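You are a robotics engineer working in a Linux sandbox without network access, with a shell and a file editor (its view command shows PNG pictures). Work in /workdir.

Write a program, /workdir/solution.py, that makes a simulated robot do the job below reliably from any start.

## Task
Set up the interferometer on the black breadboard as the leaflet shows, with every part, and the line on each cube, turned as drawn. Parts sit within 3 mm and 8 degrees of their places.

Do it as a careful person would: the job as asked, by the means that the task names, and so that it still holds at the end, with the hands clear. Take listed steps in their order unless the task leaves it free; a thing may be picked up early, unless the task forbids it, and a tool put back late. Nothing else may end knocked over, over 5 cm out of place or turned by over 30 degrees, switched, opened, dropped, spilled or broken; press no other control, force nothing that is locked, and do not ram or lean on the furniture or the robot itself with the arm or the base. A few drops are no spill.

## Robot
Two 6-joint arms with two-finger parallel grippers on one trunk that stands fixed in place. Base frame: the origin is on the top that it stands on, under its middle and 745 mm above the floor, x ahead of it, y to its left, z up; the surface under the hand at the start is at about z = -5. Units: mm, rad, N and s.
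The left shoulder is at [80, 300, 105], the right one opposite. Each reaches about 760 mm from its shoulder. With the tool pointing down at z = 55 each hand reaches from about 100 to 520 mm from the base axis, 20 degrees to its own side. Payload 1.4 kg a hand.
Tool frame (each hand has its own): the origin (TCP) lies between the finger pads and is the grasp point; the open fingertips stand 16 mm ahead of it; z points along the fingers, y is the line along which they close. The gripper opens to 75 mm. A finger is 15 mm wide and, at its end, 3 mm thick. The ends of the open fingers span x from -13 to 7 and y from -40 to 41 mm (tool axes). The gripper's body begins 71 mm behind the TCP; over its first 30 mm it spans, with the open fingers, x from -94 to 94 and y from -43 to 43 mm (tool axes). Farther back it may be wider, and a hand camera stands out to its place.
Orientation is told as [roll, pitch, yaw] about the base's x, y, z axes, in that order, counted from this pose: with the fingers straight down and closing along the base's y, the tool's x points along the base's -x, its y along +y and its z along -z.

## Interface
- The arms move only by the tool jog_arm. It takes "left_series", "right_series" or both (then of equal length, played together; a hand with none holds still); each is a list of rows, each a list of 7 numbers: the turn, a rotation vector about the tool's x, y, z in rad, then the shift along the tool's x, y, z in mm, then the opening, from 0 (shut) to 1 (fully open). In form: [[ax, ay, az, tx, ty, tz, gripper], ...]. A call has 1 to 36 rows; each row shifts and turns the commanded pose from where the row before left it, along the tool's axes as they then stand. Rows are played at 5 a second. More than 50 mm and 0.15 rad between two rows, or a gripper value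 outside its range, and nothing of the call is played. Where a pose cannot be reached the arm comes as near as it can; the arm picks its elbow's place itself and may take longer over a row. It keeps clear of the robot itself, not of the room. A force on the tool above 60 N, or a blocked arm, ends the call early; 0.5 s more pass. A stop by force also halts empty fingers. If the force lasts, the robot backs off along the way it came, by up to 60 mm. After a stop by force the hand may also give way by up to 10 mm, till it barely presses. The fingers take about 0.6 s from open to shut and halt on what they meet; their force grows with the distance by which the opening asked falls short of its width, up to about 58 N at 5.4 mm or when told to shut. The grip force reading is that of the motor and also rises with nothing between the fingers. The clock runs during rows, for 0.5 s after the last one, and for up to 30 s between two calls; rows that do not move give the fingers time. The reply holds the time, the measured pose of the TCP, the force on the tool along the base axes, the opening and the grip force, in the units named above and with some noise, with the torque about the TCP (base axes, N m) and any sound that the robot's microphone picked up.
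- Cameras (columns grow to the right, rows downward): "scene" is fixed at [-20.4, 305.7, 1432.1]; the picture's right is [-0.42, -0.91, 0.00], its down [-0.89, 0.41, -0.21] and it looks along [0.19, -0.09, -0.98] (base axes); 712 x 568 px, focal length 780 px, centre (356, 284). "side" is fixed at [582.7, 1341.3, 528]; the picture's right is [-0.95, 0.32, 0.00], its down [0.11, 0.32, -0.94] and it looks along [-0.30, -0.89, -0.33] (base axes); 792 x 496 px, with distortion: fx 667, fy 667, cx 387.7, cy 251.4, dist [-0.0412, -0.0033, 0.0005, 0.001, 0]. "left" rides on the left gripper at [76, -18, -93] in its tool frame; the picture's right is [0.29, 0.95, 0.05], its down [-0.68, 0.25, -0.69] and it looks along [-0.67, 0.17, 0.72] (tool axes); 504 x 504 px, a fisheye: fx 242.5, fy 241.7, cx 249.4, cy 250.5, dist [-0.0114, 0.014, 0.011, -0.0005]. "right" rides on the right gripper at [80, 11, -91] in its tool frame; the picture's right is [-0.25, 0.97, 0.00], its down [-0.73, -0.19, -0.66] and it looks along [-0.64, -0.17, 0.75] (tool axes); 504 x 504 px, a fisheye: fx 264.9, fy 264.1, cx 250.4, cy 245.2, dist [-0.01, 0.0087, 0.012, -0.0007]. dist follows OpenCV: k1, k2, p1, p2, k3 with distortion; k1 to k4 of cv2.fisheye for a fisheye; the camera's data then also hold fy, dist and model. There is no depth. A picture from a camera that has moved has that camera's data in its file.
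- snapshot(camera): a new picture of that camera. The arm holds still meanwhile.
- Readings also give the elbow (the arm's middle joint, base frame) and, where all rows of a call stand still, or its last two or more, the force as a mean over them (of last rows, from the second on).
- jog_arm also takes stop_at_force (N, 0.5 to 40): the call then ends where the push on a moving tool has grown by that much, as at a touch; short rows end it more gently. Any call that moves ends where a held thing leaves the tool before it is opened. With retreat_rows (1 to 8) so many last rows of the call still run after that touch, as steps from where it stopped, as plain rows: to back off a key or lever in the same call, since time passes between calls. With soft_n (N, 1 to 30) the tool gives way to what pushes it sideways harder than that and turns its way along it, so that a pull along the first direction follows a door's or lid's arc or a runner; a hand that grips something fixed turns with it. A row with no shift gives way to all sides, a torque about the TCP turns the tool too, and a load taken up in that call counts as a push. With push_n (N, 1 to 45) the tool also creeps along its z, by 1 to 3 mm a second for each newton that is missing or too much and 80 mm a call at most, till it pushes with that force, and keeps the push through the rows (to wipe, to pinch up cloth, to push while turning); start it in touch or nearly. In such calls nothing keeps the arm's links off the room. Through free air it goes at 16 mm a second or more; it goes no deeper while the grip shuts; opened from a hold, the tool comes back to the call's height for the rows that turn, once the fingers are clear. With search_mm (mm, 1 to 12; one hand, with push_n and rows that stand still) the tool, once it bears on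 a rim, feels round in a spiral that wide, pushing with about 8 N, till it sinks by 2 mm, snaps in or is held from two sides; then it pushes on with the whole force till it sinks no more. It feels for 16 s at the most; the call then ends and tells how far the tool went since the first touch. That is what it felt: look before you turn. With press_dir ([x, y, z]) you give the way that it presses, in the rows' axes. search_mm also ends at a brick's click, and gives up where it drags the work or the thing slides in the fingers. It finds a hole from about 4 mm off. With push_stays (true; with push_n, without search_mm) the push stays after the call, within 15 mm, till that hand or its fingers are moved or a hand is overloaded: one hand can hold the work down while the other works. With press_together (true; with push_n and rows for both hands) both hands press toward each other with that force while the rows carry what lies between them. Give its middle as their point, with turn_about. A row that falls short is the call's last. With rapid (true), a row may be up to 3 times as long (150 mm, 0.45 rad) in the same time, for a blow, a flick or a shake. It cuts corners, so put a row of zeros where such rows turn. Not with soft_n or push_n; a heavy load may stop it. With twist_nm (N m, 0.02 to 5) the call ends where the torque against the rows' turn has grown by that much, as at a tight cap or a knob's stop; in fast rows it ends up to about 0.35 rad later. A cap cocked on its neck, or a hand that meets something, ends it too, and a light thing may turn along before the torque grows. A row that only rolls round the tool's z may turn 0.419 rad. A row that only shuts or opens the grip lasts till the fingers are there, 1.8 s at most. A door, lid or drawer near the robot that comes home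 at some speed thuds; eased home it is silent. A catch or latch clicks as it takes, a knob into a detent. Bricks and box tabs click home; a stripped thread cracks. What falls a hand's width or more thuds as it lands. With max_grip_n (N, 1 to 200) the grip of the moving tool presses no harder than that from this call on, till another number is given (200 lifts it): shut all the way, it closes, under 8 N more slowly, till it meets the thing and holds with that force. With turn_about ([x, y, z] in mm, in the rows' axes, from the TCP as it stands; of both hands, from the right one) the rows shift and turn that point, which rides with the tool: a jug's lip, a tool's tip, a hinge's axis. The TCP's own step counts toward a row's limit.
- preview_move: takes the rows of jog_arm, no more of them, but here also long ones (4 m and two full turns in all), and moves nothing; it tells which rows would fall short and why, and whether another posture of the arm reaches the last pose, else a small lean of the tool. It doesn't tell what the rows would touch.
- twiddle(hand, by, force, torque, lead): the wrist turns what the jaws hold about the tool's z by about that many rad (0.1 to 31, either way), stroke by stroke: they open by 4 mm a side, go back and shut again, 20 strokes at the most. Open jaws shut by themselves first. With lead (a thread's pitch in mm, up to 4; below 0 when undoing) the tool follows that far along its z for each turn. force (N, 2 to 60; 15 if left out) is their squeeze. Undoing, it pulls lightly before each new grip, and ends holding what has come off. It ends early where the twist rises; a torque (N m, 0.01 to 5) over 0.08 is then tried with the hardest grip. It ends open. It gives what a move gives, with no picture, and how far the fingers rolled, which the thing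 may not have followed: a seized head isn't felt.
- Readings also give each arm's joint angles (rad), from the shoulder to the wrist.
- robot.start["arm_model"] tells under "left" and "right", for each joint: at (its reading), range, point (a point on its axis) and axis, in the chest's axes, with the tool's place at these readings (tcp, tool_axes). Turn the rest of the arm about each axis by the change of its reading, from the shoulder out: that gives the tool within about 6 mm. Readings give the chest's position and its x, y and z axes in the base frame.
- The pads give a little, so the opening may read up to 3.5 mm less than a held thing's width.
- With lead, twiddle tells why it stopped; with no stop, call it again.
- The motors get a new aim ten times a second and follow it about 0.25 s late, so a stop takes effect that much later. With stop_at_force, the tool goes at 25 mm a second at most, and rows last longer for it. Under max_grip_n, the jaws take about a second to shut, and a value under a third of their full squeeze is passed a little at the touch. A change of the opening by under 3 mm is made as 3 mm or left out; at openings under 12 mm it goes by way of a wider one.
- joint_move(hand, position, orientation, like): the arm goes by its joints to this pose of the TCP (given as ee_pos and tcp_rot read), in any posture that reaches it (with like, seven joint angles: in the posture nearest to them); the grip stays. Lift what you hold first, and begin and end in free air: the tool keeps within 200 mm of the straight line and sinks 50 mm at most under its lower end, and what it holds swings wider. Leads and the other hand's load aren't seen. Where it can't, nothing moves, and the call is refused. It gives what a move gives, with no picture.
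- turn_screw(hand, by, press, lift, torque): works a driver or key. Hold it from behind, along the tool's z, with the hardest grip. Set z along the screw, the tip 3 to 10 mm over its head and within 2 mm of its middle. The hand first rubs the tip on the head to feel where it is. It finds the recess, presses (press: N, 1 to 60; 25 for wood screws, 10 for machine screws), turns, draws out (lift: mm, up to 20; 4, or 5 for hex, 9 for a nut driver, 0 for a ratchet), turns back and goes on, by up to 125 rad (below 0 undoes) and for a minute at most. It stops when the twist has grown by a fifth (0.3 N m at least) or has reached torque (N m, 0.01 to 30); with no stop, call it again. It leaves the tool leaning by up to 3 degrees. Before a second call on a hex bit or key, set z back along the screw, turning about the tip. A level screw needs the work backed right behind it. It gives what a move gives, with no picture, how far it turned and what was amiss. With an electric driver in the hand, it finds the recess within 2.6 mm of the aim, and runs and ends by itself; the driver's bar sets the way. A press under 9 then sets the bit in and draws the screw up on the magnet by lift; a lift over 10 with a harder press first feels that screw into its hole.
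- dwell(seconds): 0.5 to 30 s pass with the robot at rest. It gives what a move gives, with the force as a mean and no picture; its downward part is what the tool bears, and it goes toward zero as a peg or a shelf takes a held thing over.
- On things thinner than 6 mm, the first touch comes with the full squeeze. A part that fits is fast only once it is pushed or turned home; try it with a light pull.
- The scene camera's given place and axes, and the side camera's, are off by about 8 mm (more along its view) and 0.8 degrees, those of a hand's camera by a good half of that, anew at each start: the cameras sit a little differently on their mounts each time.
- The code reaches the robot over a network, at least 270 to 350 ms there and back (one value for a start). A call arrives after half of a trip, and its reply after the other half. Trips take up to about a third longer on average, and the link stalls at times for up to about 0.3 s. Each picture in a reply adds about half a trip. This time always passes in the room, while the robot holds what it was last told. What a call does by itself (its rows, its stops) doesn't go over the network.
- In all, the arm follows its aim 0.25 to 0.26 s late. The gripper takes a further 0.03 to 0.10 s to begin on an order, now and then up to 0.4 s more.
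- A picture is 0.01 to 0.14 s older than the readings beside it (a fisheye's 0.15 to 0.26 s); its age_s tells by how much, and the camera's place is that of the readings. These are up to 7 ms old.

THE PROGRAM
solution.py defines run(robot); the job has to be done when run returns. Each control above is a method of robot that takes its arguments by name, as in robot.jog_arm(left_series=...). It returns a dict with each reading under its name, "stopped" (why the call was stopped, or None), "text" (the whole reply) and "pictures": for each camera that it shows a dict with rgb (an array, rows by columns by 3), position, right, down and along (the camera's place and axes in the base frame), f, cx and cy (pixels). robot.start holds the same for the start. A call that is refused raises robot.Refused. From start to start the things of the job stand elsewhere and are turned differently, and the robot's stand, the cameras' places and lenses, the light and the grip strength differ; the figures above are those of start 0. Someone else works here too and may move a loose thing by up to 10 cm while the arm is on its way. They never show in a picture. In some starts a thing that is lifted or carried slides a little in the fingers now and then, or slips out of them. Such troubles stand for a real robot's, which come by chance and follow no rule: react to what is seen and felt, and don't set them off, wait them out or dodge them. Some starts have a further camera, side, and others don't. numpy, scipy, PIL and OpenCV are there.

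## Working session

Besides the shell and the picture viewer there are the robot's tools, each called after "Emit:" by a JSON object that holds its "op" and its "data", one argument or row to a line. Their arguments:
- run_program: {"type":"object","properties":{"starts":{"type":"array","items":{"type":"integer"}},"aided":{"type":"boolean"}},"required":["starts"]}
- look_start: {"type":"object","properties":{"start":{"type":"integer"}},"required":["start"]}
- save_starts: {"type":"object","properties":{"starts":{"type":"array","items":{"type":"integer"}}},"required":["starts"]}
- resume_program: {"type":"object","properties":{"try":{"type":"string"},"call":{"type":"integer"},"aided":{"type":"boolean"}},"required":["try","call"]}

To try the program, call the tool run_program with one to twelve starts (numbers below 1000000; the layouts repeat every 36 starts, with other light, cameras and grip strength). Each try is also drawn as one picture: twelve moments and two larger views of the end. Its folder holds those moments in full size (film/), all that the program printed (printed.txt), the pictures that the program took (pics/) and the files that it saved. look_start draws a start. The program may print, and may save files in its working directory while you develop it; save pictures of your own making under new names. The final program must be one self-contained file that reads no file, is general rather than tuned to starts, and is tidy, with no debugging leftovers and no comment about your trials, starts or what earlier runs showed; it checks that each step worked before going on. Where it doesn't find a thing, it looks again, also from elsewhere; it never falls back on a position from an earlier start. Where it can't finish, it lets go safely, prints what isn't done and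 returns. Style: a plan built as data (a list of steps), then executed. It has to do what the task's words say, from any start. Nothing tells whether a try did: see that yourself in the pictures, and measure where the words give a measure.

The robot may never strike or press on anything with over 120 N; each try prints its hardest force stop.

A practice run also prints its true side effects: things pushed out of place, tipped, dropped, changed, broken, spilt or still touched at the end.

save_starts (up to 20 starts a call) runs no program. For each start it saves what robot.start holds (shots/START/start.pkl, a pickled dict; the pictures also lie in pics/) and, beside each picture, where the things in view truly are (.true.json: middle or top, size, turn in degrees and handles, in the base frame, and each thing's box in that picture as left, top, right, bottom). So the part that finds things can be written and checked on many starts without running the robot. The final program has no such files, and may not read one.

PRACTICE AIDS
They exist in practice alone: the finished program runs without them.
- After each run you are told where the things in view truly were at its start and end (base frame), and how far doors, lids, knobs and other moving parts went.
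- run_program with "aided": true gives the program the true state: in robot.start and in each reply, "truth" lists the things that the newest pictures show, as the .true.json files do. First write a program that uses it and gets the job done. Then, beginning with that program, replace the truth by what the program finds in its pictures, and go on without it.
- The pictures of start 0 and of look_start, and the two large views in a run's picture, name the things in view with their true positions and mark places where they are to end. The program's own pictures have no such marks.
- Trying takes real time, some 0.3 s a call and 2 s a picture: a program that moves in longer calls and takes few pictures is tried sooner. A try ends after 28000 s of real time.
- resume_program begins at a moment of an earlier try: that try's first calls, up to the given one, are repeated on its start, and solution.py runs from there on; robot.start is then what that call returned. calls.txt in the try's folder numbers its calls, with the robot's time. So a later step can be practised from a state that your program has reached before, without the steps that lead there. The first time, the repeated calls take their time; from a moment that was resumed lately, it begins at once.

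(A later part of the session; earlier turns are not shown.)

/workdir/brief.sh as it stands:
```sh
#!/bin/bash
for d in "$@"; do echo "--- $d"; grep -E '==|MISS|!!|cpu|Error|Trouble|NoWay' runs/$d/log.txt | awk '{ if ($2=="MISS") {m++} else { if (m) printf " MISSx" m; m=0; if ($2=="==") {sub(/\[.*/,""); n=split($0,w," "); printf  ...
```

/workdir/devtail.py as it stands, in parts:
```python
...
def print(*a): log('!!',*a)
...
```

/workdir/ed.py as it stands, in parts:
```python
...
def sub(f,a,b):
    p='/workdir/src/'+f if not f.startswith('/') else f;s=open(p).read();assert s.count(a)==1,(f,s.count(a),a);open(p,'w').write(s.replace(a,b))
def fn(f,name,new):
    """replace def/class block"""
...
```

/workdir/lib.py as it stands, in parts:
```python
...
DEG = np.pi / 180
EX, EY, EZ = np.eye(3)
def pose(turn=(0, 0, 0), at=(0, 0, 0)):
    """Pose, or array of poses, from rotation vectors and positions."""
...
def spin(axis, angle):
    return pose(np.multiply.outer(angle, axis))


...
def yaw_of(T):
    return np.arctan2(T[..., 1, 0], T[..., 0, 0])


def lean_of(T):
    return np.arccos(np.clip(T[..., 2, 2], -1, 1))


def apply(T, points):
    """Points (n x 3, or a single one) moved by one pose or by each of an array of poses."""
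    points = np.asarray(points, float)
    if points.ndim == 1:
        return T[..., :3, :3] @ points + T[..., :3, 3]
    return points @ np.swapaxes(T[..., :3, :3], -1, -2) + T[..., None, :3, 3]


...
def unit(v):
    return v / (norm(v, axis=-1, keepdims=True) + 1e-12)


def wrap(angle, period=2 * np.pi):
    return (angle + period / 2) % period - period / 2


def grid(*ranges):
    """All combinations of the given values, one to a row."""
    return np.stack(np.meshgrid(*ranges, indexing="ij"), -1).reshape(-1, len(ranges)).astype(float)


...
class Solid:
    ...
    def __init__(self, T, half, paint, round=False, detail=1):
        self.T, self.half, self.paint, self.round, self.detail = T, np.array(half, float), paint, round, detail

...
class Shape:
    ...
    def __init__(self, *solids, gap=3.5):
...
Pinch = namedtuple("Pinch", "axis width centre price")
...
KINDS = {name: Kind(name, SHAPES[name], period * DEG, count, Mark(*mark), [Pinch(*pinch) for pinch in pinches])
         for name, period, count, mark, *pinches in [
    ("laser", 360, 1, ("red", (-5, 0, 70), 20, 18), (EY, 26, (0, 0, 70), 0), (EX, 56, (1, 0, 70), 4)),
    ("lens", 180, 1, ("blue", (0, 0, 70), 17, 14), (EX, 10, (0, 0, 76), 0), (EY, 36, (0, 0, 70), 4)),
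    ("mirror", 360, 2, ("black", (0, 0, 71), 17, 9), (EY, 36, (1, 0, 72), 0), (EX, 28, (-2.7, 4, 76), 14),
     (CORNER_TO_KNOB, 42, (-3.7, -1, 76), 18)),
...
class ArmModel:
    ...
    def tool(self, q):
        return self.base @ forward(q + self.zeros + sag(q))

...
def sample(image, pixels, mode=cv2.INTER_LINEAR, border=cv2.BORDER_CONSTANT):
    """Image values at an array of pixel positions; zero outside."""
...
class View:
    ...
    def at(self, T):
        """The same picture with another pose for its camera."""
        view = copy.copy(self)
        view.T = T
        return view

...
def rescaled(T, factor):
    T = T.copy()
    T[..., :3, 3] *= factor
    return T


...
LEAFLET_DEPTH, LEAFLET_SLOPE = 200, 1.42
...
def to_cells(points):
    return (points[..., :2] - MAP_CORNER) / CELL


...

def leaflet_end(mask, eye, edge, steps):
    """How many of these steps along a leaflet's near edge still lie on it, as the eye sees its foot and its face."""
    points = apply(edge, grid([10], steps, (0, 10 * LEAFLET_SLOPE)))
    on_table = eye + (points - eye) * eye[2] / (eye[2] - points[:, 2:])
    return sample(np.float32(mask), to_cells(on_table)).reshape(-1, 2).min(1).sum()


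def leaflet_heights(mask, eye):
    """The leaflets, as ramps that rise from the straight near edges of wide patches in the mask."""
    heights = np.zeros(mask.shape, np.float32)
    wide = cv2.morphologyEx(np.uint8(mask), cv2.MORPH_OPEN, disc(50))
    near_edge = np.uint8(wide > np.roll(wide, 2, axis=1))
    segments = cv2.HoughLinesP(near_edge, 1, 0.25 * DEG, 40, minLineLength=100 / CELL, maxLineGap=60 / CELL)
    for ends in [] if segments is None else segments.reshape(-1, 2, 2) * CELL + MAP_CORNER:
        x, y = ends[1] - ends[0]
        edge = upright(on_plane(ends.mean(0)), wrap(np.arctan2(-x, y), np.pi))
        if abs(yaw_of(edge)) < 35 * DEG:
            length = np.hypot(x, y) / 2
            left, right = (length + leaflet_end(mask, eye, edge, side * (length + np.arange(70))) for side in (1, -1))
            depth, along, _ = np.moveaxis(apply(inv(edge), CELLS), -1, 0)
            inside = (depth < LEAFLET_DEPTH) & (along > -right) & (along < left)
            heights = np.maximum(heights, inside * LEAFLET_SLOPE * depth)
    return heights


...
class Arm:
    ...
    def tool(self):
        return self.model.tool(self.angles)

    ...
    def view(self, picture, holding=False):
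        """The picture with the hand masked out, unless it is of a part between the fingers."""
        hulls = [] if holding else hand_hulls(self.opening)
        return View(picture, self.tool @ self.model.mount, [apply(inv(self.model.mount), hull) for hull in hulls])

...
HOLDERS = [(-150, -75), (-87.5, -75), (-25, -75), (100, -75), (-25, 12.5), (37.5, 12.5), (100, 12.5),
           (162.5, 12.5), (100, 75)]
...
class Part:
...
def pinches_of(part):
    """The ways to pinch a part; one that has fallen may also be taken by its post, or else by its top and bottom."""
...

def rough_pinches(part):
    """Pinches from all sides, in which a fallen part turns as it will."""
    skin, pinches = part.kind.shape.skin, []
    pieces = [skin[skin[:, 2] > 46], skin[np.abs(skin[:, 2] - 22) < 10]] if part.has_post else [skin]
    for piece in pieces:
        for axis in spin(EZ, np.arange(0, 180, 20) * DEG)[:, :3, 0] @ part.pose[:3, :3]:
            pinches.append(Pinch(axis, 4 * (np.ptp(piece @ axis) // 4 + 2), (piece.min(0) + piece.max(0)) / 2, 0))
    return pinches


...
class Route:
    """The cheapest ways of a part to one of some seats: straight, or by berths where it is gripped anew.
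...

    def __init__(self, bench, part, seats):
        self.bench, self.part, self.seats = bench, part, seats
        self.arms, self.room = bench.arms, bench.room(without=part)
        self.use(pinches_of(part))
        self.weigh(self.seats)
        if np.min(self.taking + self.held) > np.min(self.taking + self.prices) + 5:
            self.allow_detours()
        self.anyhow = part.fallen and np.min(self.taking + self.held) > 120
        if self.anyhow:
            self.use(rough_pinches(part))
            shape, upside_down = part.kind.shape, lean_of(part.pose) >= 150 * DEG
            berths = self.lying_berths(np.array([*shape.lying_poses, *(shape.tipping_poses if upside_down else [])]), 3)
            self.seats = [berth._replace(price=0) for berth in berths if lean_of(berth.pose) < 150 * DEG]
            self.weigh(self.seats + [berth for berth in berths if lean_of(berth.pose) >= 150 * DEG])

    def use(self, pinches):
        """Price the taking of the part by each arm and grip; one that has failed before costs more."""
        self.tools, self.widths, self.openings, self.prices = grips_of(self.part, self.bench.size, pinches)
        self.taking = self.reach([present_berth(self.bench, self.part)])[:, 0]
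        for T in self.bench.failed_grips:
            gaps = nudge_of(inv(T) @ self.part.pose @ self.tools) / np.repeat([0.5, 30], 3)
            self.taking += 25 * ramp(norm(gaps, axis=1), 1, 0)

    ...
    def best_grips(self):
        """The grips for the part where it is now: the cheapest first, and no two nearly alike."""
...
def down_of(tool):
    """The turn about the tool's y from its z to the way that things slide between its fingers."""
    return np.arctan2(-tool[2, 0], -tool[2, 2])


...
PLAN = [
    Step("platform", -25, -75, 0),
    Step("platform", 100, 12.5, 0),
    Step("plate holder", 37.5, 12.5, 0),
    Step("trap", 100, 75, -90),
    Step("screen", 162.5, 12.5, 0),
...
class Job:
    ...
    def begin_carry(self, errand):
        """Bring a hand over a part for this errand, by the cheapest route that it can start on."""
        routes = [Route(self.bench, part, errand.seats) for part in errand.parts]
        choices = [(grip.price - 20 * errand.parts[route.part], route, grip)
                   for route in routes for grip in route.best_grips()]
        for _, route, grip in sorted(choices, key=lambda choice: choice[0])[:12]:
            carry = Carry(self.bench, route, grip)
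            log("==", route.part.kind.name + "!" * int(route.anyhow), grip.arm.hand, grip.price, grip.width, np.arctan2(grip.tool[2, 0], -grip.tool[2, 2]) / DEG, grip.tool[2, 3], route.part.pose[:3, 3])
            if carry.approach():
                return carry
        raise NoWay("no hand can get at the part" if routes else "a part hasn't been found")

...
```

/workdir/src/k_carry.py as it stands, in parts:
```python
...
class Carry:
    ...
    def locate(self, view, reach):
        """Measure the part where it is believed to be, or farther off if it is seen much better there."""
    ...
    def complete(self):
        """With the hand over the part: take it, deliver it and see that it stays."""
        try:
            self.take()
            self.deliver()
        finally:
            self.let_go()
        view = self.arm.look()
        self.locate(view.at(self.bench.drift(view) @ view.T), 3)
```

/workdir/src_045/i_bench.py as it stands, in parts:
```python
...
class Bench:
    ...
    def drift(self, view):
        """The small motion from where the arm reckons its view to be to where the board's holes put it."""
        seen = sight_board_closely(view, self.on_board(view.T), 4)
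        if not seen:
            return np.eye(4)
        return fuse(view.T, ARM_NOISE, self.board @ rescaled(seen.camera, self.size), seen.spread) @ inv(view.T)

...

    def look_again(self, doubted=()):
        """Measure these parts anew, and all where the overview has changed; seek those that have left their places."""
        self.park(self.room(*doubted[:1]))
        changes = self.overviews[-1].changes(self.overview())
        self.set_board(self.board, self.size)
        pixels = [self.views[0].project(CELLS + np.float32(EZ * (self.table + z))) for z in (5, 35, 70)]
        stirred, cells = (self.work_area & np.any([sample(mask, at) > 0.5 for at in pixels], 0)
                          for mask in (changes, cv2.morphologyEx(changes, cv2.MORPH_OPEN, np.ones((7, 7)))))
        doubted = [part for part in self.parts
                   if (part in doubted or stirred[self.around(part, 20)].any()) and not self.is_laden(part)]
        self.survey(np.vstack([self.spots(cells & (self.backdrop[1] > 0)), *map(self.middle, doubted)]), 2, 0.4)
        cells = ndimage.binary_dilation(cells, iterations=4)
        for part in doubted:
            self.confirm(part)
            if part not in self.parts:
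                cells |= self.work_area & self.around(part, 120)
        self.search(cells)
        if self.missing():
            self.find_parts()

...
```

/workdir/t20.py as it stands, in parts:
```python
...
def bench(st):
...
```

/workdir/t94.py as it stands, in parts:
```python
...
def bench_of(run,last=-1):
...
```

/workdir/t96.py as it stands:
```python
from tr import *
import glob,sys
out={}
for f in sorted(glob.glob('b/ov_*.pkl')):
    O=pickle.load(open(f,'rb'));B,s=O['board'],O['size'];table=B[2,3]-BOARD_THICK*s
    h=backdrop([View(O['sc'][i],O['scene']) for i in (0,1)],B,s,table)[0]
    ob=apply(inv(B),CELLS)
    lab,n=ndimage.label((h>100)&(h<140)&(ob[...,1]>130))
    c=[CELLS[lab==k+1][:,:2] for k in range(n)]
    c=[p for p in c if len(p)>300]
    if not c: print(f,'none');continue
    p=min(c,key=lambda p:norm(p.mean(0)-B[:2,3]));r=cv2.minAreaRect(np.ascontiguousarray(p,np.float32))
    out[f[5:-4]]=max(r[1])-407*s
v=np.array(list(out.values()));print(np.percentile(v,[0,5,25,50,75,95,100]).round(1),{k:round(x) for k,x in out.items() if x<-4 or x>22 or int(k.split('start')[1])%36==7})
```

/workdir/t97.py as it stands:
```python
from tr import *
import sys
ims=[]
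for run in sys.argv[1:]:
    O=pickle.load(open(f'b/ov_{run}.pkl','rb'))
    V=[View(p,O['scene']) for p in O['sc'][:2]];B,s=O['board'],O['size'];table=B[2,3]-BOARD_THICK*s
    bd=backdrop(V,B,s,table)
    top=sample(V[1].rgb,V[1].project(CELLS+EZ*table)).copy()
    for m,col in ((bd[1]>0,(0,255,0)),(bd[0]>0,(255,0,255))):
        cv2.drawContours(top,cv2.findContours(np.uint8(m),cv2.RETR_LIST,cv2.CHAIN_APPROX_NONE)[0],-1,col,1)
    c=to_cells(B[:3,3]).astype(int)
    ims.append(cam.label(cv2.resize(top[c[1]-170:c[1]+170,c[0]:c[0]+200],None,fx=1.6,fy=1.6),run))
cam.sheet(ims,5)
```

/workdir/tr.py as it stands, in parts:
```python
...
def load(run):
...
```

View /workdir/v/a.png

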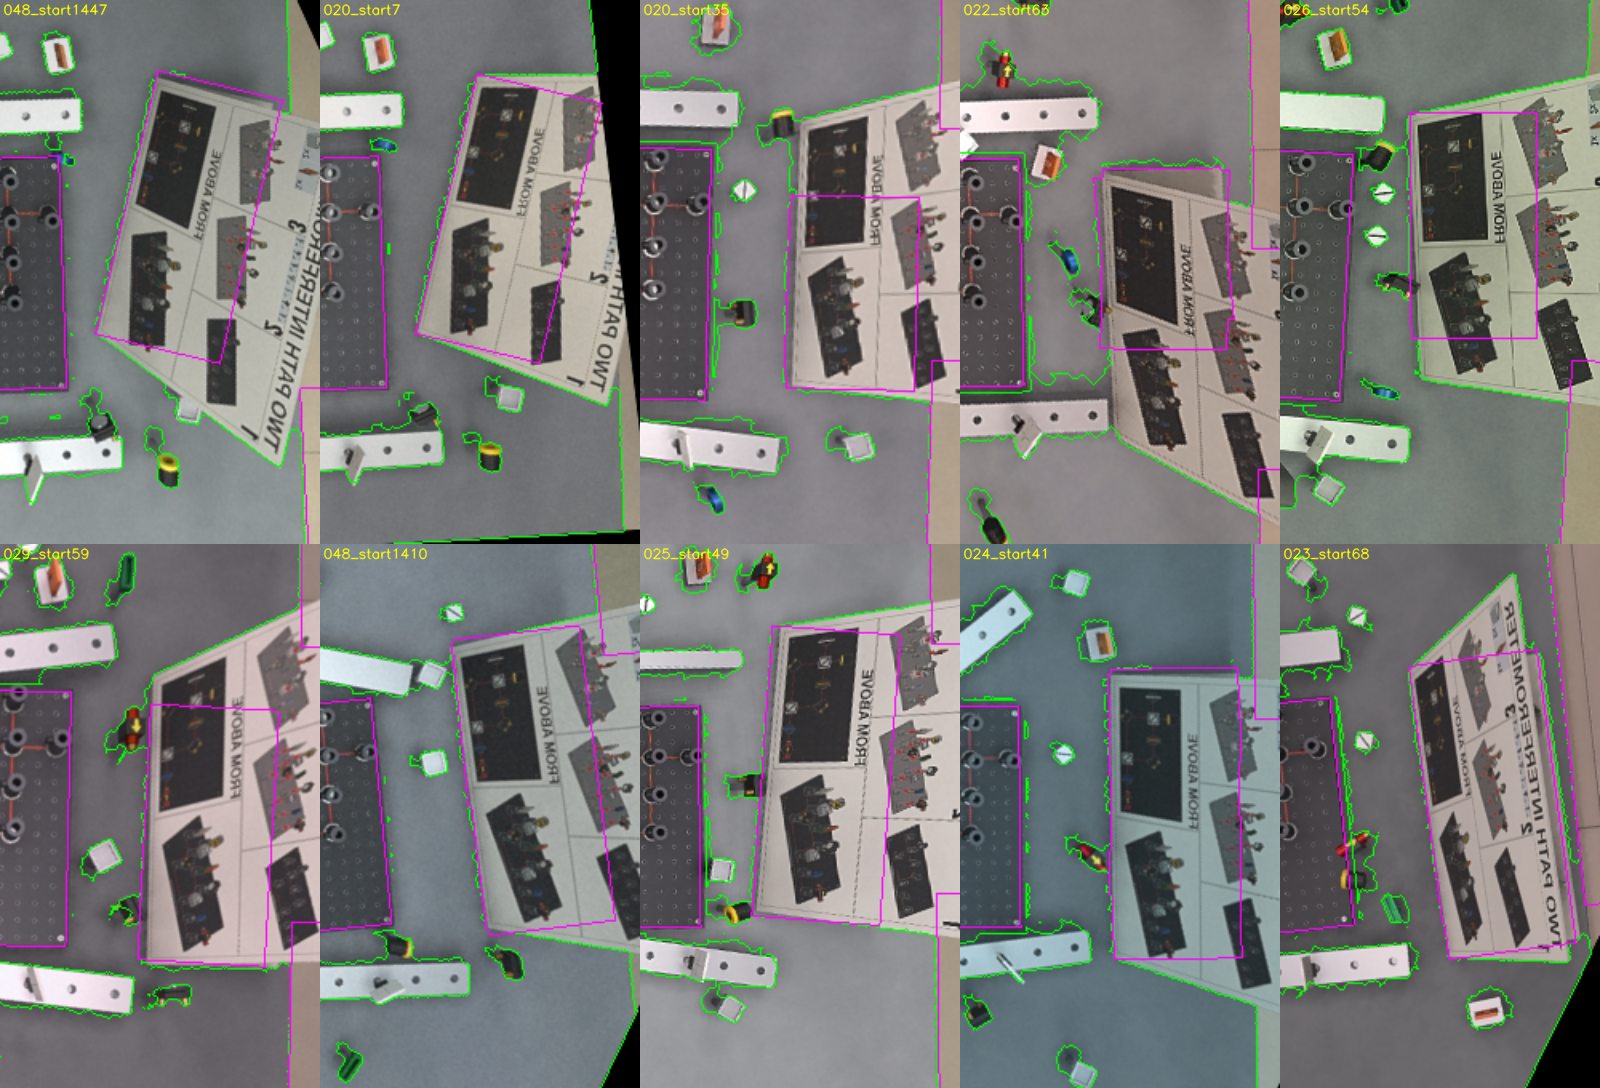

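```bash
cd /workdir && cat > /tmp/e.py <<'E'
from ed import *
fn('g_room.py','leaflet_end','''
def leaflet_end(mask, eye, edge, steps):
    """How many of these steps along a leaflet's near edge stay on it, as the eye sees its foot and its face."""
    points = apply(edge, grid([10], steps, (0, 10 * LEAFLET_SLOPE)))
    on_table = eye + (points - eye) * eye[2] / (eye[2] - points[:, 2:])
    return np.cumprod(sample(np.float32(mask), to_cells(on_table)) > 0.5).sum() / 2
''')
sub('g_room.py','side * (length + np.arange(70))','side * (length + np.arange(220))')
sub('j_route.py','''def rough_pinches(part):''','''def leaning_pinches(part):
    """Pinches with the hand leaning a little to either side, for a part that stands close to something tall."""
    return [Pinch(unit(axis + tilt * EZ), width + 1, centre, price + 4)
            for axis, width, centre, price in part.kind.pinches for tilt in (-0.14, 0.14)]


def rough_pinches(part):''')
sub('j_route.py','''    def __init__(self, bench, part, seats):''','''    def __init__(self, bench, part, seats, may_lean):''')
sub('j_route.py','''        self.use(pinches_of(part))
''','''        self.use(pinches_of(part) + (leaning_pinches(part) if may_lean and not part.fallen else []))
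''')
sub('l_plan.py','''Route(self.bench, part, errand.seats) for''','''Route(self.bench, part, errand.seats, may_lean=self.setbacks[errand.aim] > 0) for''')
E
PYTHONPATH=. python3 /tmp/e.py; ./build.sh devtail.py; awk 'length>120' lib.py | grep -v ' log('
cat >> t96.py <<'E'
import collections
G=collections.defaultdict(list)
for k,x in out.items(): G[int(k.split('start')[1])%36].append(round(x))
print(sorted(G.items()))
E
python3 t96.py | tail -1
cat > t98.py <<'E'
from t94 import *
for run in ('048_start1447','016_start7','020_start7'):
    job,b=bench_of(run,1)
    D=pickle.load(open(f'runs/{run}/dump.pkl','rb'))
    part=[p for p in [Part(KINDS[d['kind']],d['args'][0]) for d in D['dump'] if d['f']=='fit_near' and d['args'][1]==6]+b.parts if p.kind.name=='platform' and p.pose[0,3]>500][0]
    b.parts=[p for p in b.parts if p.kind.name not in('platform','cube')]+[part]
    seat=job.seat(PLAN[1]);seats=[seat._replace(pose=seat.pose@t) for t in spin(EZ,np.arange(4)*np.pi/2)]
    for lean in (0,1):
        r=Route(b,part,seats,lean)
        print(run,lean,[(round(g.price,1),round(down_of(g.tool)/DEG),round(np.arcsin(g.tool[2,1])/DEG),round(g.tool[2,3])) for g in r.best_grips()[:5]])
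E
python3 t98.py
```

```text
        routes = [Route(self.bench, part, errand.seats, may_lean=self.setbacks[errand.aim] > 0) for part in errand.parts]
[(0, [45, 38, 56]), (2, [38, 39, 50]), (3, [21, 25]), (4, [23, 22, 22, 18]), (5, [57, 79]), (6, [64, 63, 64, 68, 66]), (7, [25, 25, 30]), (8, [37, 28]), (9, [17, 20, 20]), (10, [13, 13]), (11, [0, 1]), (12, [11]), (13, [81, 84]), (14, [29]), (15, [21, 22, 26]), (16, [14, 16, 11, 17, 12]), (17, [31]), (18, [-67]), (19, [50]), (20, [35, 37]), (21, [48, 53, 65]), (22, [42, 39]), (23, [20]), (24, [13]), (25, [23]), (26, [28]), (27, [4]), (28, [16]), (29, [71]), (30, [29, 27, 20]), (31, [52]), (32, [75, 69]), (33, [0]), (34, [5, 6]), (35, [-7])]
048_start1447 0 []
048_start1447 1 [(np.float64(12.5), 24, -8, 62), (np.float64(13.7), 42, -8, 61)]
016_start7 0 [(np.float64(20.0), 18, 0, 57), (np.float64(25.1), 48, 0, 61)]
016_start7 1 [(np.float64(12.7), 24, -8, 63), (np.float64(13.6), 42, -8, 61), (np.float64(20.0), 18, 0, 57), (np.float64(25.1), 48, 0, 61)]
020_start7 0 [(np.float64(18.0), 24, 0, 63), (np.float64(28.0), 48, 0, 64)]
020_start7 1 [(np.float64(13.1), 30, -8, 62), (np.float64(14.4), 48, -8, 61), (np.float64(18.0), 24, 0, 63), (np.float64(28.0), 48, 0, 64)]
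```

```bash
cd /workdir && cat > /tmp/e.py <<'E'
from ed import *
sub('l_plan.py','''        routes = [Route(self.bench, part, errand.seats, may_lean=self.setbacks[errand.aim] > 0) for part in errand.parts]
''','''        may_lean = self.setbacks[errand.aim] > 0
        routes = [Route(self.bench, part, errand.seats, may_lean) for part in errand.parts]
''')
E
PYTHONPATH=. python3 /tmp/e.py; ./build.sh devtail.py; diff -r src_045 src; python3 t97.py 026_start54 020_start35 022_start63 029_start59 024_start41 017_start5 040_start144 029_start57 034_start70 033_start69
```

```text
diff -r src_045/g_room.py src/g_room.py
29c29,36
< def leaflet_heights(mask):
---
> def leaflet_end(mask, eye, edge, steps):
>     """How many of these steps along a leaflet's near edge stay on it, as the eye sees its foot and its face."""
>     points = apply(edge, grid([10], steps, (0, 10 * LEAFLET_SLOPE)))
>     on_table = eye + (points - eye) * eye[2] / (eye[2] - points[:, 2:])
>     return np.cumprod(sample(np.float32(mask), to_cells(on_table)) > 0.5).sum() / 2
> 
> 
> def leaflet_heights(mask, eye):
40,41c47
<             left, right = (length + sample(np.float32(mask), to_cells(apply(edge, grid(
<                 [10], side * (length + np.arange(70)), [0])))).sum() for side in (1, -1))
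---
>             left, right = (length + leaflet_end(mask, eye, edge, side * (length + np.arange(220))) for side in (1, -1))
55c61
<     sure = leaflet_heights(covered & seen & (on_board[..., 1] > 130))
---
>     sure = leaflet_heights(covered & seen & (on_board[..., 1] > 130), views[0].T[:3, 3] - EZ * table)
diff -r src_045/j_route.py src/j_route.py
24a25,30
> def leaning_pinches(part):
>     """Pinches with the hand leaning a little to either side, for a part that stands close to something tall."""
>     return [Pinch(unit(axis + tilt * EZ), width + 1, centre, price + 4)
>             for axis, width, centre, price in part.kind.pinches for tilt in (-0.14, 0.14)]
> 
> 
93c99
<     def __init__(self, bench, part, seats):
---
>     def __init__(self, bench, part, seats, may_lean):
96c102
<         self.use(pinches_of(part))
---
>         self.use(pinches_of(part) + (leaning_pinches(part) if may_lean and not part.fallen else []))
diff -r src_045/l_plan.py src/l_plan.py
108c108,109
<         routes = [Route(self.bench, part, errand.seats) for part in errand.parts]
---
>         may_lean = self.setbacks[errand.aim] > 0
>         routes = [Route(self.bench, part, errand.seats, may_lean) for part in errand.parts]
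```

View /workdir/v/a.png

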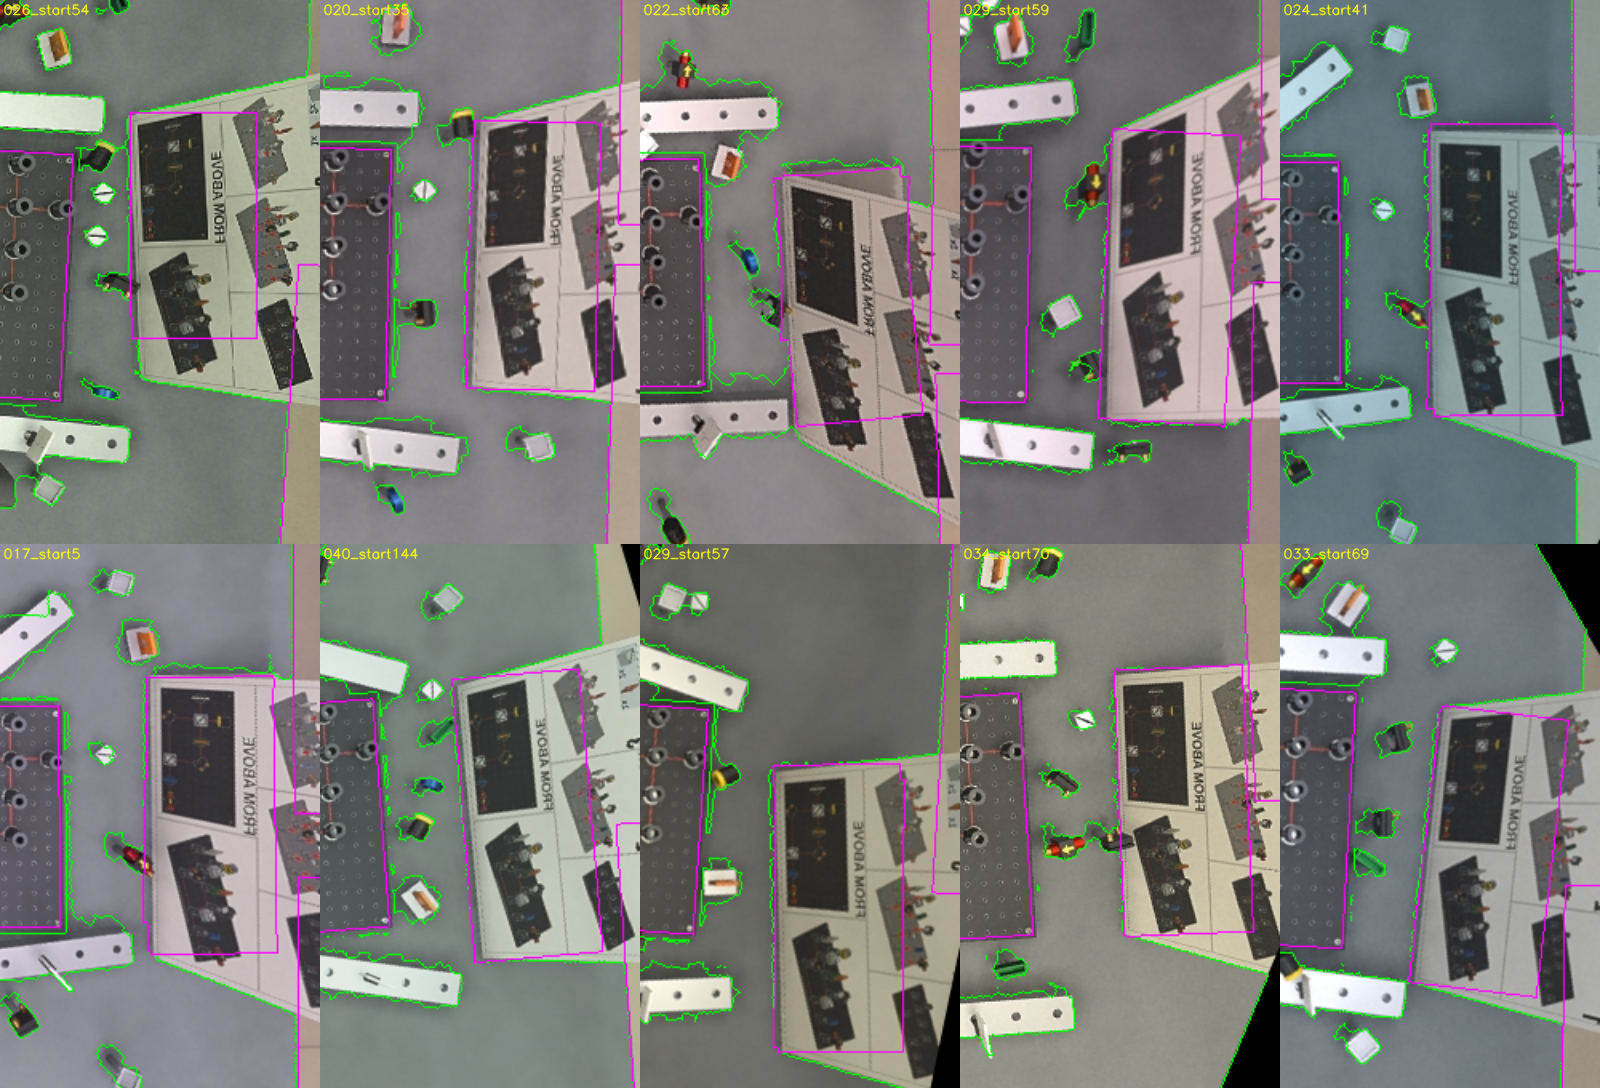

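```bash
cd /workdir && cat > /tmp/e.py <<'E'
from ed import *
sub('g_room.py','grid([10], steps, (0, 10 * LEAFLET_SLOPE))','grid([20], steps, (0, 20 * LEAFLET_SLOPE))')
E
PYTHONPATH=. python3 /tmp/e.py; ./build.sh devtail.py; python3 t96.py | tail -1; python3 t98.py; cat turntail.py
cat > t99.py <<'E'
from tr import *
import glob,collections
S=collections.defaultdict(list)
for f in sorted(glob.glob('runs/0[234]*/dump.pkl')):
    D=pickle.load(open(f,'rb'))
    seen=set()
    for d in D['dump']:
        if d['f']=='fit_near' and d['args'][1]==3 and len(d['views'])==1 and d['i'] not in seen and lean_of(d['fit'])<.2:
            seen.add(d['i']);ob=rescaled(inv(D['board'])@d['fit'],1/D['size'])
            if norm(ob[:2,3]-HOLDERS,axis=1).min()<3: S[d['kind']].append(wrap(yaw_of(d['fit'])-yaw_of(d['args'][0]))/DEG)
for k,v in S.items(): v=np.array(v);print(k,len(v),'mean %.1f sd %.1f'%(v.mean(),v.std()),np.sort(np.abs(v))[-6:].round(1))
E
python3 t99.py; awk '{printf "%s ", substr($4,1,1)} $4=="preview_move"{printf "(%s)", $1}' runs/047_start1410/calls.txt | tr -d ' ' | tail -c 420; echo; ls runs/047_start1410/pics | grep png | tail -50 | tr '\n' ' '
```

```text
[(0, [48, 47, 46]), (2, [41, 42, 51]), (3, [10, 23]), (4, [25, 23, 23, 16]), (5, [79, 81]), (6, [67, 65, 67, 66, 63]), (7, [27, 25, 35]), (8, [38, 34]), (9, [19, 20, 18]), (10, [16, 13]), (11, [3, 3]), (12, [14]), (13, [79, 82]), (14, [31]), (15, [27, 33, 27]), (16, [10, 13, 12, 11, 13]), (17, [33]), (18, [-8]), (19, [48]), (20, [39, 37]), (21, [63, 58, 63]), (22, [43, 44]), (23, [23]), (24, [13]), (25, [25]), (26, [24]), (27, [25]), (28, [19]), (29, [74]), (30, [30, 28, 27]), (31, [52]), (32, [79, 69]), (33, [1]), (34, [7, 8]), (35, [-7])]
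048_start1447 0 []
048_start1447 1 [(np.float64(12.5), 24, -8, 62), (np.float64(13.7), 42, -8, 61)]
016_start7 0 []
016_start7 1 [(np.float64(12.9), 24, -8, 63), (np.float64(13.7), 42, -8, 61)]
020_start7 0 [(np.float64(15.3), 24, 0, 63), (np.float64(22.2), 54, 0, 60)]
020_start7 1 [(np.float64(13.0), 30, -8, 62), (np.float64(14.2), 48, -8, 61), (np.float64(15.3), 24, 0, 63), (np.float64(22.2), 54, 0, 60)]

# test: the plate holder and the first platform are truly seated turned, but believed straight
_put=Carry.put;_complete=Carry.complete;TURN={'plate holder':-13,'platform':17};SHORT={'plate','cube'}
def put(s,berth):
    global AIMS
    if s.name in TURN and berth.price==0:
        s.cheat=TURN.pop(s.name)*DEG;log('!! TURNED',s.name)
        return _put(s,berth._replace(pose=berth.pose@spin(EZ,s.cheat)))
    return _put(s,berth)
def complete(s):
    try: _complete(s)
    finally:
        if hasattr(s,'cheat'):
            T=s.part.pose;s.part.pose=T@spin(EZ,-wrap(yaw_of(s.bench.on_board(T)),np.pi/2))
Carry.put=put;Carry.complete=complete
platform 110 mean 0.2 sd 2.5 [ 2.2  2.8  3.9  7.3 15.2 17.8]
plate holder 56 mean -0.5 sd 2.6 [ 1.7  1.7  1.8  3.9 12.8 13.1]
trap 65 mean 0.1 sd 1.0 [1.5 1.7 2.1 2.4 2.7 2.9]
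mirror 116 mean -0.0 sd 1.0 [2.5 2.8 2.8 2.9 3.4 4.3]
screen 64 mean -0.1 sd 1.0 [0.9 0.9 1.  1.1 2.4 7.1]
lens 57 mean 0.1 sd 2.0 [2.6 2.8 3.2 3.3 8.2 8.3]
laser 67 mean -0.1 sd 1.3 [2.2 2.3 2.7 2.9 3.6 5.8]
cube 101 mean -0.0 sd 0.7 [1.3 1.3 1.5 1.7 1.9 2. ]
plate 53 mean 0.1 sd 0.8 [1.3 1.4 1.5 1.7 2.1 2.1]
jjjjjjjsp(399)jsjjjjjjjjjjjjsjjjjjjjsjjjjjjjjjjjjjjsp(438)jsjjjjjjsp(448)jsjjjjjjjjsp(460)jsjjjjjsp(469)jsjjjjjjsjjjjjjjsjjjjjjjsjjjjjsjjjjjjjjjsp(511)jsjjjjjsp(520)jsjjjjjsjjjjjjjjjsp(539)jp(541)jsjjjjjsp(550)jsjjjjjjsp(560)jp(562)jsjjjsp(569)jsjjjjjjsjjjjjjjjsjjjjjjjjjjjjjjjsp(604)jsp(607)jsp(610)jsp(613)jsp(616)jp(618)jsp(621)jsp(624)jsp(627)jsp(630)jsp(633)jsp(636)jsp(639)jsp(642)jsp(645)jsp(648)jsp(651)jsp(654)j
437_left.png 440_left.png 449_left.png 452_left.png 465_left.png 474_left.png 489_left.png 493_left.png 500_left.png 503_left.png 512_left.png 515_left.png 522_left.png 525_left.png 532_left.png 540_left.png 549_left.png 555_left.png 565_left.png 568_left.png 575_left.png 578_left.png 584_left.png 594_left.png 599_right.png 606_right.png 609_right.png 616_right.png 621_left.png 625_left.png 628_left.png 636_left.png 645_left.png 661_left.png 664_scene.png 667_right.png 670_right.png 673_right.png 678_left.png 681_left.png 684_left.png 687_left.png 690_left.png 693_left.png 696_left.png 699_left.png 702_left.png 706_left.png 709_left.png 712_left.png 
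```

```bash
cd /workdir && cat > /tmp/e.py <<'E'
from ed import *
sub('i_bench.py','''    def look_again(self, doubted=()):''','''    def align_with(self, part):
        """A part that sits in another shows how that one is turned now."""
        for other in self.parts:
            if norm((part.pose - other.pose)[:2, 3]) < 3:
                other.pose = other.pose @ spin(EZ, wrap(yaw_of(part.pose) - yaw_of(other.pose), np.pi / 2))

    def look_again(self, doubted=()):''')
sub('k_carry.py','''        self.locate(view.at(self.bench.drift(view) @ view.T), 3)
''','''        self.locate(view.at(self.bench.drift(view) @ view.T), 3)
        self.bench.align_with(self.part)
''')
E
PYTHONPATH=. python3 /tmp/e.py; sed -i "s/{'plate holder':-13,'platform':17}/{'plate holder':-6.5}/" turntail.py; ./build.sh devtail.py turntail.py && python3 -c "import solution"
```

```text
(no output)
```

Emit:
{"op": "run_program", "data": {
  "starts": [1447,7,1410,54]
}}

```text
start 1447: the program ran to its end; ended at 2200 s after 1137 calls; force stops 0; side effects: none; picture: runs/050_start1447/film.png
truly, at the start (base frame, mm): diode laser middle [105.0, 60.0, 38.0], turned -110.0 degrees; expander lens middle [377.0, 42.0, 39.0], turned -158.0 degrees; cube platform middle [559.0, 419.0, 27.0], turned 102.0 degrees; cube platform middle [286.0, -121.0, 27.0], turned 159.0 degrees; steering mirror middle [428.0, 441.0, 39.0], turned -23.0 degrees; steering mirror middle [32.0, 442.0, 39.0], turned -28.0 degrees; phase plate holder middle [147.0, -139.0, 26.0], turned -11.0 degrees; fringe screen middle [325.0, 508.0, 46.0], turned -68.0 degrees; beam trap middle [523.0, 503.0, 38.0], turned 0.0 degrees; beam splitter cube middle [142.0, 21.0, 9.0], turned -136.0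 degrees; beam splitter cube middle [136.0, 119.0, 9.0], turned 147.0 degrees; phase plate middle [386.0, -103.0, 24.0], turned 79.0 degrees; cage rod middle [268.0, -332.0, 62.0], turned -127.0 degrees; cage rod middle [303.0, -358.0, 62.0], turned -127.0 degrees; cage rod middle [338.0, -384.0, 62.0], turned -127.0 degrees; target cell middle [332.0, -259.0, 6.0], turned -111.0 degrees
truly, at the end (base frame, mm): diode laser middle [224.0, 385.0, 54.0], turned -92.0 degrees; expander lens middle [223.0, 325.0, 56.0], turned 178.0 degrees; cube platform middle [304.0, 142.0, 44.0], turned 88.0 degrees; cube platform middle [222.0, 264.0, 44.0], turned 178.0 degrees; steering mirror middle [218.0, 142.0, 56.0], turned 134.0 degrees; steering mirror middle [308.0, 265.0, 56.0], turned -46.0 degrees; phase plate holder middle [305.0, 202.0, 42.0], turned -3.0 degrees; fringe screen middle [303.0, 81.0, 58.0], turned 179.0 degrees; beam trap middle [364.0, 141.0, 54.0], turned -90.0 degrees; beam splitter cube middle [221.0, 264.0, 81.0], turned -93.0 degrees; beam splitter cube middle [304.0, 141.0, 81.0], turned -92.0 degrees; phase plate middle [305.0, 203.0, 84.0], turned 177.0 degrees; cage plate middle [174.0, -640.0, 3.0], turned -85.0 degrees; cage plate middle [277.0, -646.0, 3.0], turned -95.0 degrees; cage base middle [290.0, -494.0, 8.0], turned -40.0 degrees; cage rod middle [268.0, -332.0, 62.0], turned -127.0 degrees
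1137 !! All parts are seated as drawn. 1137 cpu 230.09 MB 726.24

start 7: the program ran to its end; ended at 1139 s after 589 calls; force stops 0; side effects: none; picture: runs/050_start7/film.png
truly, at the start (base frame, mm): diode laser middle [105.0, 60.0, 38.0], turned -110.0 degrees; expander lens middle [377.0, 42.0, 39.0], turned -158.0 degrees; cube platform middle [559.0, 419.0, 27.0], turned 102.0 degrees; cube platform middle [286.0, -121.0, 27.0], turned 159.0 degrees; steering mirror middle [428.0, 441.0, 39.0], turned -23.0 degrees; steering mirror middle [32.0, 442.0, 39.0], turned -28.0 degrees; phase plate holder middle [147.0, -139.0, 26.0], turned -11.0 degrees; fringe screen middle [325.0, 508.0, 46.0], turned -68.0 degrees; beam trap middle [523.0, 503.0, 38.0], turned 0.0 degrees; beam splitter cube middle [142.0, 21.0, 9.0], turned -136.0 degrees; beam splitter cube middle [136.0, 119.0, 9.0], turned 147.0 degrees; phase plate middle [386.0, -103.0, 24.0], turned 79.0 degrees; cage rod middle [268.0, -332.0, 62.0], turned -127.0 degrees; cage rod middle [303.0, -358.0, 62.0], turned -127.0 degrees; cage rod middle [338.0, -384.0, 62.0], turned -127.0 degrees; target cell middle [332.0, -259.0, 6.0], turned -111.0 degrees
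truly, at the end (base frame, mm): diode laser middle [224.0, 384.0, 54.0], turned -91.0 degrees; expander lens middle [222.0, 325.0, 56.0], turned 179.0 degrees; cube platform middle [304.0, 142.0, 44.0], turned -1.0 degrees; cube platform middle [221.0, 264.0, 44.0], turned 88.0 degrees; steering mirror middle [218.0, 142.0, 56.0], turned 134.0 degrees; steering mirror middle [308.0, 265.0, 56.0], turned -46.0 degrees; phase plate holder middle [306.0, 202.0, 42.0], turned -1.0 degrees; fringe screen middle [303.0, 81.0, 58.0], turned 179.0 degrees; beam trap middle [364.0, 141.0, 54.0], turned -91.0 degrees; beam splitter cube middle [221.0, 264.0, 81.0], turned -92.0 degrees; beam splitter cube middle [304.0, 142.0, 81.0], turned -92.0 degrees; phase plate middle [306.0, 202.0, 84.0], turned 179.0 degrees; cage plate middle [174.0, -640.0, 3.0], turned -85.0 degrees; cage plate middle [277.0, -646.0, 3.0], turned -95.0 degrees; cage base middle [290.0, -494.0, 8.0], turned -40.0 degrees; cage rod middle [268.0, -332.0, 62.0], turned -127.0 degrees
589 !! All parts are seated as drawn. 589 cpu 173.89 MB 742.27

start 1410: the program ran to its end; ended at 1208 s after 596 calls; force stops 0; side effects: none; picture: runs/050_start1410/film.png
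truly, at the start (base frame, mm): diode laser middle [207.0, 20.0, 35.0], turned 30.0 degrees; expander lens middle [169.0, 347.0, 36.0], turned 43.0 degrees; cube platform middle [477.0, 114.0, 24.0], turned 167.0 degrees; cube platform middle [474.0, -17.0, 24.0], turned 24.0 degrees; steering mirror middle [584.0, 410.0, 36.0], turned 78.0 degrees; steering mirror middle [150.0, 116.0, 36.0], turned -104.0 degrees; phase plate holder middle [355.0, 567.0, 23.0], turned -55.0 degrees; fringe screen middle [403.0, 447.0, 43.0], turned 153.0 degrees; beam trap middle [421.0, 383.0, 34.0], turned 100.0 degrees; beam splitter cube middle [522.0, -116.0, 6.0], turned -11.0 degrees; beam splitter cube middle [140.0, -116.0, 6.0], turned 44.0 degrees; phase plate middle [291.0, -174.0, 21.0], turned 69.0 degrees; objective cell middle [415.0, -303.0, 3.0], turned -40.0 degrees; target cell middle [312.0, -332.0, 3.0], turned -85.0 degrees; cage rod middle [331.0, -428.0, 60.0], turned -103.0 degrees; cage rod middle [288.0, -417.0, 60.0], turned -103.0 degrees
truly, at the end (base frame, mm): diode laser middle [266.0, 346.0, 51.0], turned -95.0 degrees; expander lens middle [260.0, 288.0, 52.0], turned -6.0 degrees; cube platform middle [255.0, 229.0, 40.0], turned 174.0 degrees; cube platform middle [326.0, 103.0, 40.0], turned 85.0 degrees; steering mirror middle [340.0, 223.0, 52.0], turned -52.0 degrees; steering mirror middle [242.0, 109.0, 52.0], turned 129.0 degrees; phase plate holder middle [332.0, 162.0, 39.0], turned -7.0 degrees; fringe screen middle [321.0, 44.0, 55.0], turned 174.0 degrees; beam trap middle [385.0, 97.0, 50.0], turned -95.0 degrees; beam splitter cube middle [254.0, 229.0, 77.0], turned -96.0 degrees; beam splitter cube middle [326.0, 103.0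, 77.0], turned 85.0 degrees; phase plate middle [333.0, 162.0, 80.0], turned 173.0 degrees; cage plate middle [171.0, -681.0, 0.0], turned -91.0 degrees; cage rod middle [204.0, -397.0, 60.0], turned -103.0 degrees; cage rod middle [246.0, -407.0, 60.0], turned -103.0 degrees; cage base middle [287.0, -562.0, 6.0], turned -148.0 degrees
596 !! All parts are seated as drawn. 596 cpu 162.91 MB 766.98

start 54: the program ran to its end; ended at 2642 s after 1484 calls; force stops 0; side effects: none; picture: runs/050_start54/film.png
truly, at the start (base frame, mm): diode laser middle [260.0, -302.0, 37.0], turned 5.0 degrees; expander lens middle [372.0, 257.0, 39.0], turned 13.0 degrees; cube platform middle [108.0, 180.0, 26.0], turned 41.0 degrees; cube platform middle [287.0, 398.0, 26.0], turned -54.0 degrees; steering mirror middle [-42.0, 154.0, 39.0], turned 180.0 degrees; steering mirror middle [400.0, 103.0, 39.0], turned 30.0 degrees; phase plate holder middle [424.0, -323.0, 25.0], turned 70.0 degrees; fringe screen middle [272.0, 327.0, 46.0], turned 120.0 degrees; beam trap middle [380.0, -85.0, 37.0], turned 34.0 degrees; beam splitter cube middle [392.0, 29.0, 7.0], turned 142.0 degrees; beam splitter cube middle [406.0, -35.0, 7.0], turned -50.0 degrees; phase plate middle [345.0, -262.0, 22.0], turned 79.0 degrees; phase plate stand middle [345.0, -262.0, 2.0], turned -101.0 degrees; post stand middle [272.0, 327.0, 8.0], turned -82.0 degrees; target cell middle [289.0, -358.0, 3.0], turned -61.0 degrees; objective cell middle [343.0, -431.0, 3.0], turned -42.0 degrees
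truly, at the end (base frame, mm): diode laser middle [158.0, 226.0, 55.0], turned -84.0 degrees; expander lens middle [165.0, 163.0, 56.0], turned 6.0 degrees; cube platform middle [275.0, -20.0, 43.0], turned -85.0 degrees; cube platform middle [172.0, 99.0, 43.0], turned -174.0 degrees; steering mirror middle [183.0, -31.0, 56.0], turned 140.0 degrees; steering mirror middle [263.0, 111.0, 56.0], turned -38.0 degrees; phase plate holder middle [268.0, 44.0, 42.0], turned -174.0 degrees; fringe screen middle [281.0, -84.0, 59.0], turned -175.0 degrees; beam trap middle [338.0, -13.0, 54.0], turned -84.0 degrees; beam splitter cube middle [275.0, -19.0, 83.0], turned 95.0 degrees; beam splitter cube middle [172.0, 100.0, 83.0], turned 96.0 degrees; phase plate middle [269.0, 44.0, 86.0], turned 6.0 degrees; cage rod middle [276.0, -536.0, 66.0], turned -73.0 degrees; lamp puck middle [169.0, -407.0, 9.0], turned -57.0 degrees; cage rod middle [322.0, -522.0, 66.0], turned -73.0 degrees; cage base middle [287.0, -684.0, 6.0], turned -64.0 degrees
1484 !! All parts are seated as drawn. 1484 cpu 229.40 MB 673.55
```

```bash
cd /workdir && ./brief.sh 050_start1447 050_start7 050_start1410 050_start54; for s in 1447 7; do grep -A14 -E '== platform left .* \[5[67]' runs/050_start$s/log.txt | cut -c1-130; done
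```

```text
--- 050_start1447
 | 157 platform l 2.35/-18 MISSx2
195 !! Setback: no hand can get at the part.
 | 195 plate-h l 2.32/-12
204 !! TURNED plate holder
 MISSx1 | 226 trap l 2.30/-36 | 247 trap l 0.60/-30 | 264 screen l 1.36/-18 MISSx2 | 302 lens l 2.27/-6 MISSx8 | 381 lens l 1.73/-6 MISSx31 | 689 lens l 1.28/-6 MISSx1 | 724 plate-h l 2.39/-24 | 743 laser l 4.01/0
754 !! Setback: the laser has slipped out of the fingers.
779 !! Setback: no hand can get at the part.
 | 779 mirror l 1.61/-6 | 801 mirror l 3.91/6 MISSx7 | 877 platform l 12.33/-30
902 !! Setback: no hand can get at the part.
 | 934 laser l 63.77/90
953 !! Setback: the laser isn't where it was expected.
 | 990 laser r 18.62/-60 | 1010 laser l 0.69/-24 MISSx2 | 1050 plate l 6.07/-30 MISSx1 | 1079 cube l 5.74/-6 | 1098 cube l 7.67/0
1137 !! All parts are seated as drawn.
1137 cpu 230.09 MB 726.24
--- 050_start7
 | 166 platform l 3.12/-18 MISSx2 | 213 platform l 35.53/-66 | 237 platform l 1.63/-42 | 261 plate-h l 3.41/-12
269 !! TURNED plate holder
 | 281 trap l 3.06/-30 | 305 screen l 1.42/-18 | 329 lens l 2.02/-6 | 352 laser l 2.92/0 MISSx1 | 380 mirror l 1.71/-12 MISSx2 | 420 mirror l 3.11/0 | 440 plate l 3.10/-30 MISSx2 | 478 cube l 8.95/0 | 497 cube l 9.44/0 | 547 trap l 3.42/-6
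589 !! All parts are seated as drawn.
589 cpu 173.89 MB 742.27
--- 050_start1410
 | 166 platform l 2.81/-30 MISSx2 | 202 platform r 6.64/-30 | 228 plate-h l 5.13/-12
238 !! TURNED plate holder
 | 253 trap l 4.04/-24 | 278 screen l 1.49/-30 MISSx3 | 327 lens l 4.42/6 | 352 laser l 0.73/-6 | 380 mirror l 0.78/-6 | 402 mirror l 7.06/-36 | 423 mirror l 1.14/-12 | 451 plate l 3.86/-30 MISSx2 | 490 cube l 9.60/-12 | 510 cube r 14.59/-36 | 532 cube l 9.75/-12
596 !! All parts are seated as drawn.
596 cpu 162.91 MB 766.98
--- 050_start54
 | 152 platform l 4.86/6
163 !! Setback: the platform has slipped out of the fingers.
 | 198 platform l 3.03/-6 | 203 platform l 3.09/-24 | 208 platform l 3.32/-6 | 213 platform l 5.00/12 | 221 platform l 5.26/12 | 226 platform l 6.41/12
233 !! Setback: the left arm was stopped: out of reach.
 | 256 platform l 2.78/-6 | 261 platform l 2.87/-30 | 266 platform l 3.26/-6 | 271 platform l 3.88/12 | 279 platform l 5.47/12 | 284 platform l 8.75/30 | 289 platform l 5.53/-18 | 314 platform l 2.77/-30 | 319 platform l 2.94/-12 | 324 platform l 3.51/-12 | 329 platform l 4.11/6 | 337 platform l 4.50/6 | 342 platform l 7.03/24 | 347 platform l 9.77/36 | 354 platform r 15.52/-24 | 358 platform r 16.97/-24 | 366 platform r 17.06/-48 | 366 platform l 25.88/12 MISSx66 | 925 platform l 1.43/-24 MISSx3 | 973 plate-h r 3.73/-36
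984 !! TURNED plate holder
 | 997 screen l 1.53/-42 | 1018 lens l 0.76/-30 MISSx2 | 1055 laser r 7.26/-6 | 1081 laser l 1.99/-24 MISSx1 | 1114 mirror l 1.38/-18 | 1135 mirror l 3.05/-12 | 1156 trap r 6.18/-18 | 1180 cube l 9.52/-6 | 1202 cube r 10.16/-12 | 1224 plate r 4.17/-12 MISSx18 | 1411 plate-h l 2.84/-30 MISSx2 | 1445 plate r 0.82/-24 MISSx1
1484 !! All parts are seated as drawn.
1484 cpu 229.40 MB 673.55
877 == platform left 12.33 34.91 -30.00 62.13 [569.4 410.3 -2.1]
880 look [1.9 1.4] [0.0 0.0 -0.9 -2.7 0.3 -0.4]
881 down [0.1 0.2 -0.1 -1.4 0.4 -1.5]
886 closed -0.91 [0.2 0.2 -0.0 0.9 -0.5 1.8]
888 held [3.7 5.6] [-0.1 -0.0 0.2 0.6 -0.1 1.1] [0.1 -0.1 -1.2]
888 berth 0.00 32.97
891 held [5.5 5.5] [0.1 0.0 -0.1 -0.0 0.1 -0.0] [-0.0 -0.1 0.0]
895 over [-0.2 -0.2 2.7] [0.8 1.3 -0.3]
896 lower 25.97 [-1.0 0.5 26.1]
897 lower 17.97 [-0.3 0.2 17.7]
898 lower -3.00 [-0.4 -0.5 0.6]
902 look [2.3 1.6] [0.0 0.0 -0.6 -1.2 0.1 0.2]
902 !! Setback: no hand can get at the part.
934 confirm plate holder [5.5 1.7 3.0] [0.0 0.0 178.7 37.1 11.8 4.0]
934 confirm platform [6.0 2.0 3.0] [0.0 0.0 178.5 -25.1 -74.8 3.9]
213 == platform left 35.53 33.92 -66.00 60.52 [567.7 410.1 -1.3]
216 look [2.0 1.5] [0.0 0.0 -2.0 -1.0 -0.5 -0.9]
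217 down [-0.0 -0.2 -0.1 -1.2 -0.5 0.3]
218 closed -1.12 [0.3 -0.2 -0.1 -1.1 -0.9 0.3]
220 held [1.6 5.4] [-0.0 -0.0 -0.0 -0.6 0.0 2.8] [2.7 0.5 -0.7]
220 berth 3.00 32.95
223 held [5.1 5.1] [-0.1 -0.0 0.0 0.1 0.0 0.1] [0.1 0.1 -0.1]
230 over [-0.1 -0.4 3.0] [0.7 1.0 -0.1]
231 lower 25.95 [1.0 0.2 25.7]
232 lower 17.95 [0.1 -0.4 18.6]
233 lower -3.00 [0.5 -0.2 0.5]
237 look [1.5 1.1] [0.0 0.0 -0.6 -0.3 -0.2 0.3]
237 == platform left 1.63 33.92 -42.00 56.72 [369.9 135.2 14.5]
240 look [2.2 1.6] [0.0 0.0 0.4 -0.9 -0.4 -0.2]
241 down [-0.2 -0.3 -0.0 -3.2 -0.0 -1.8]
```

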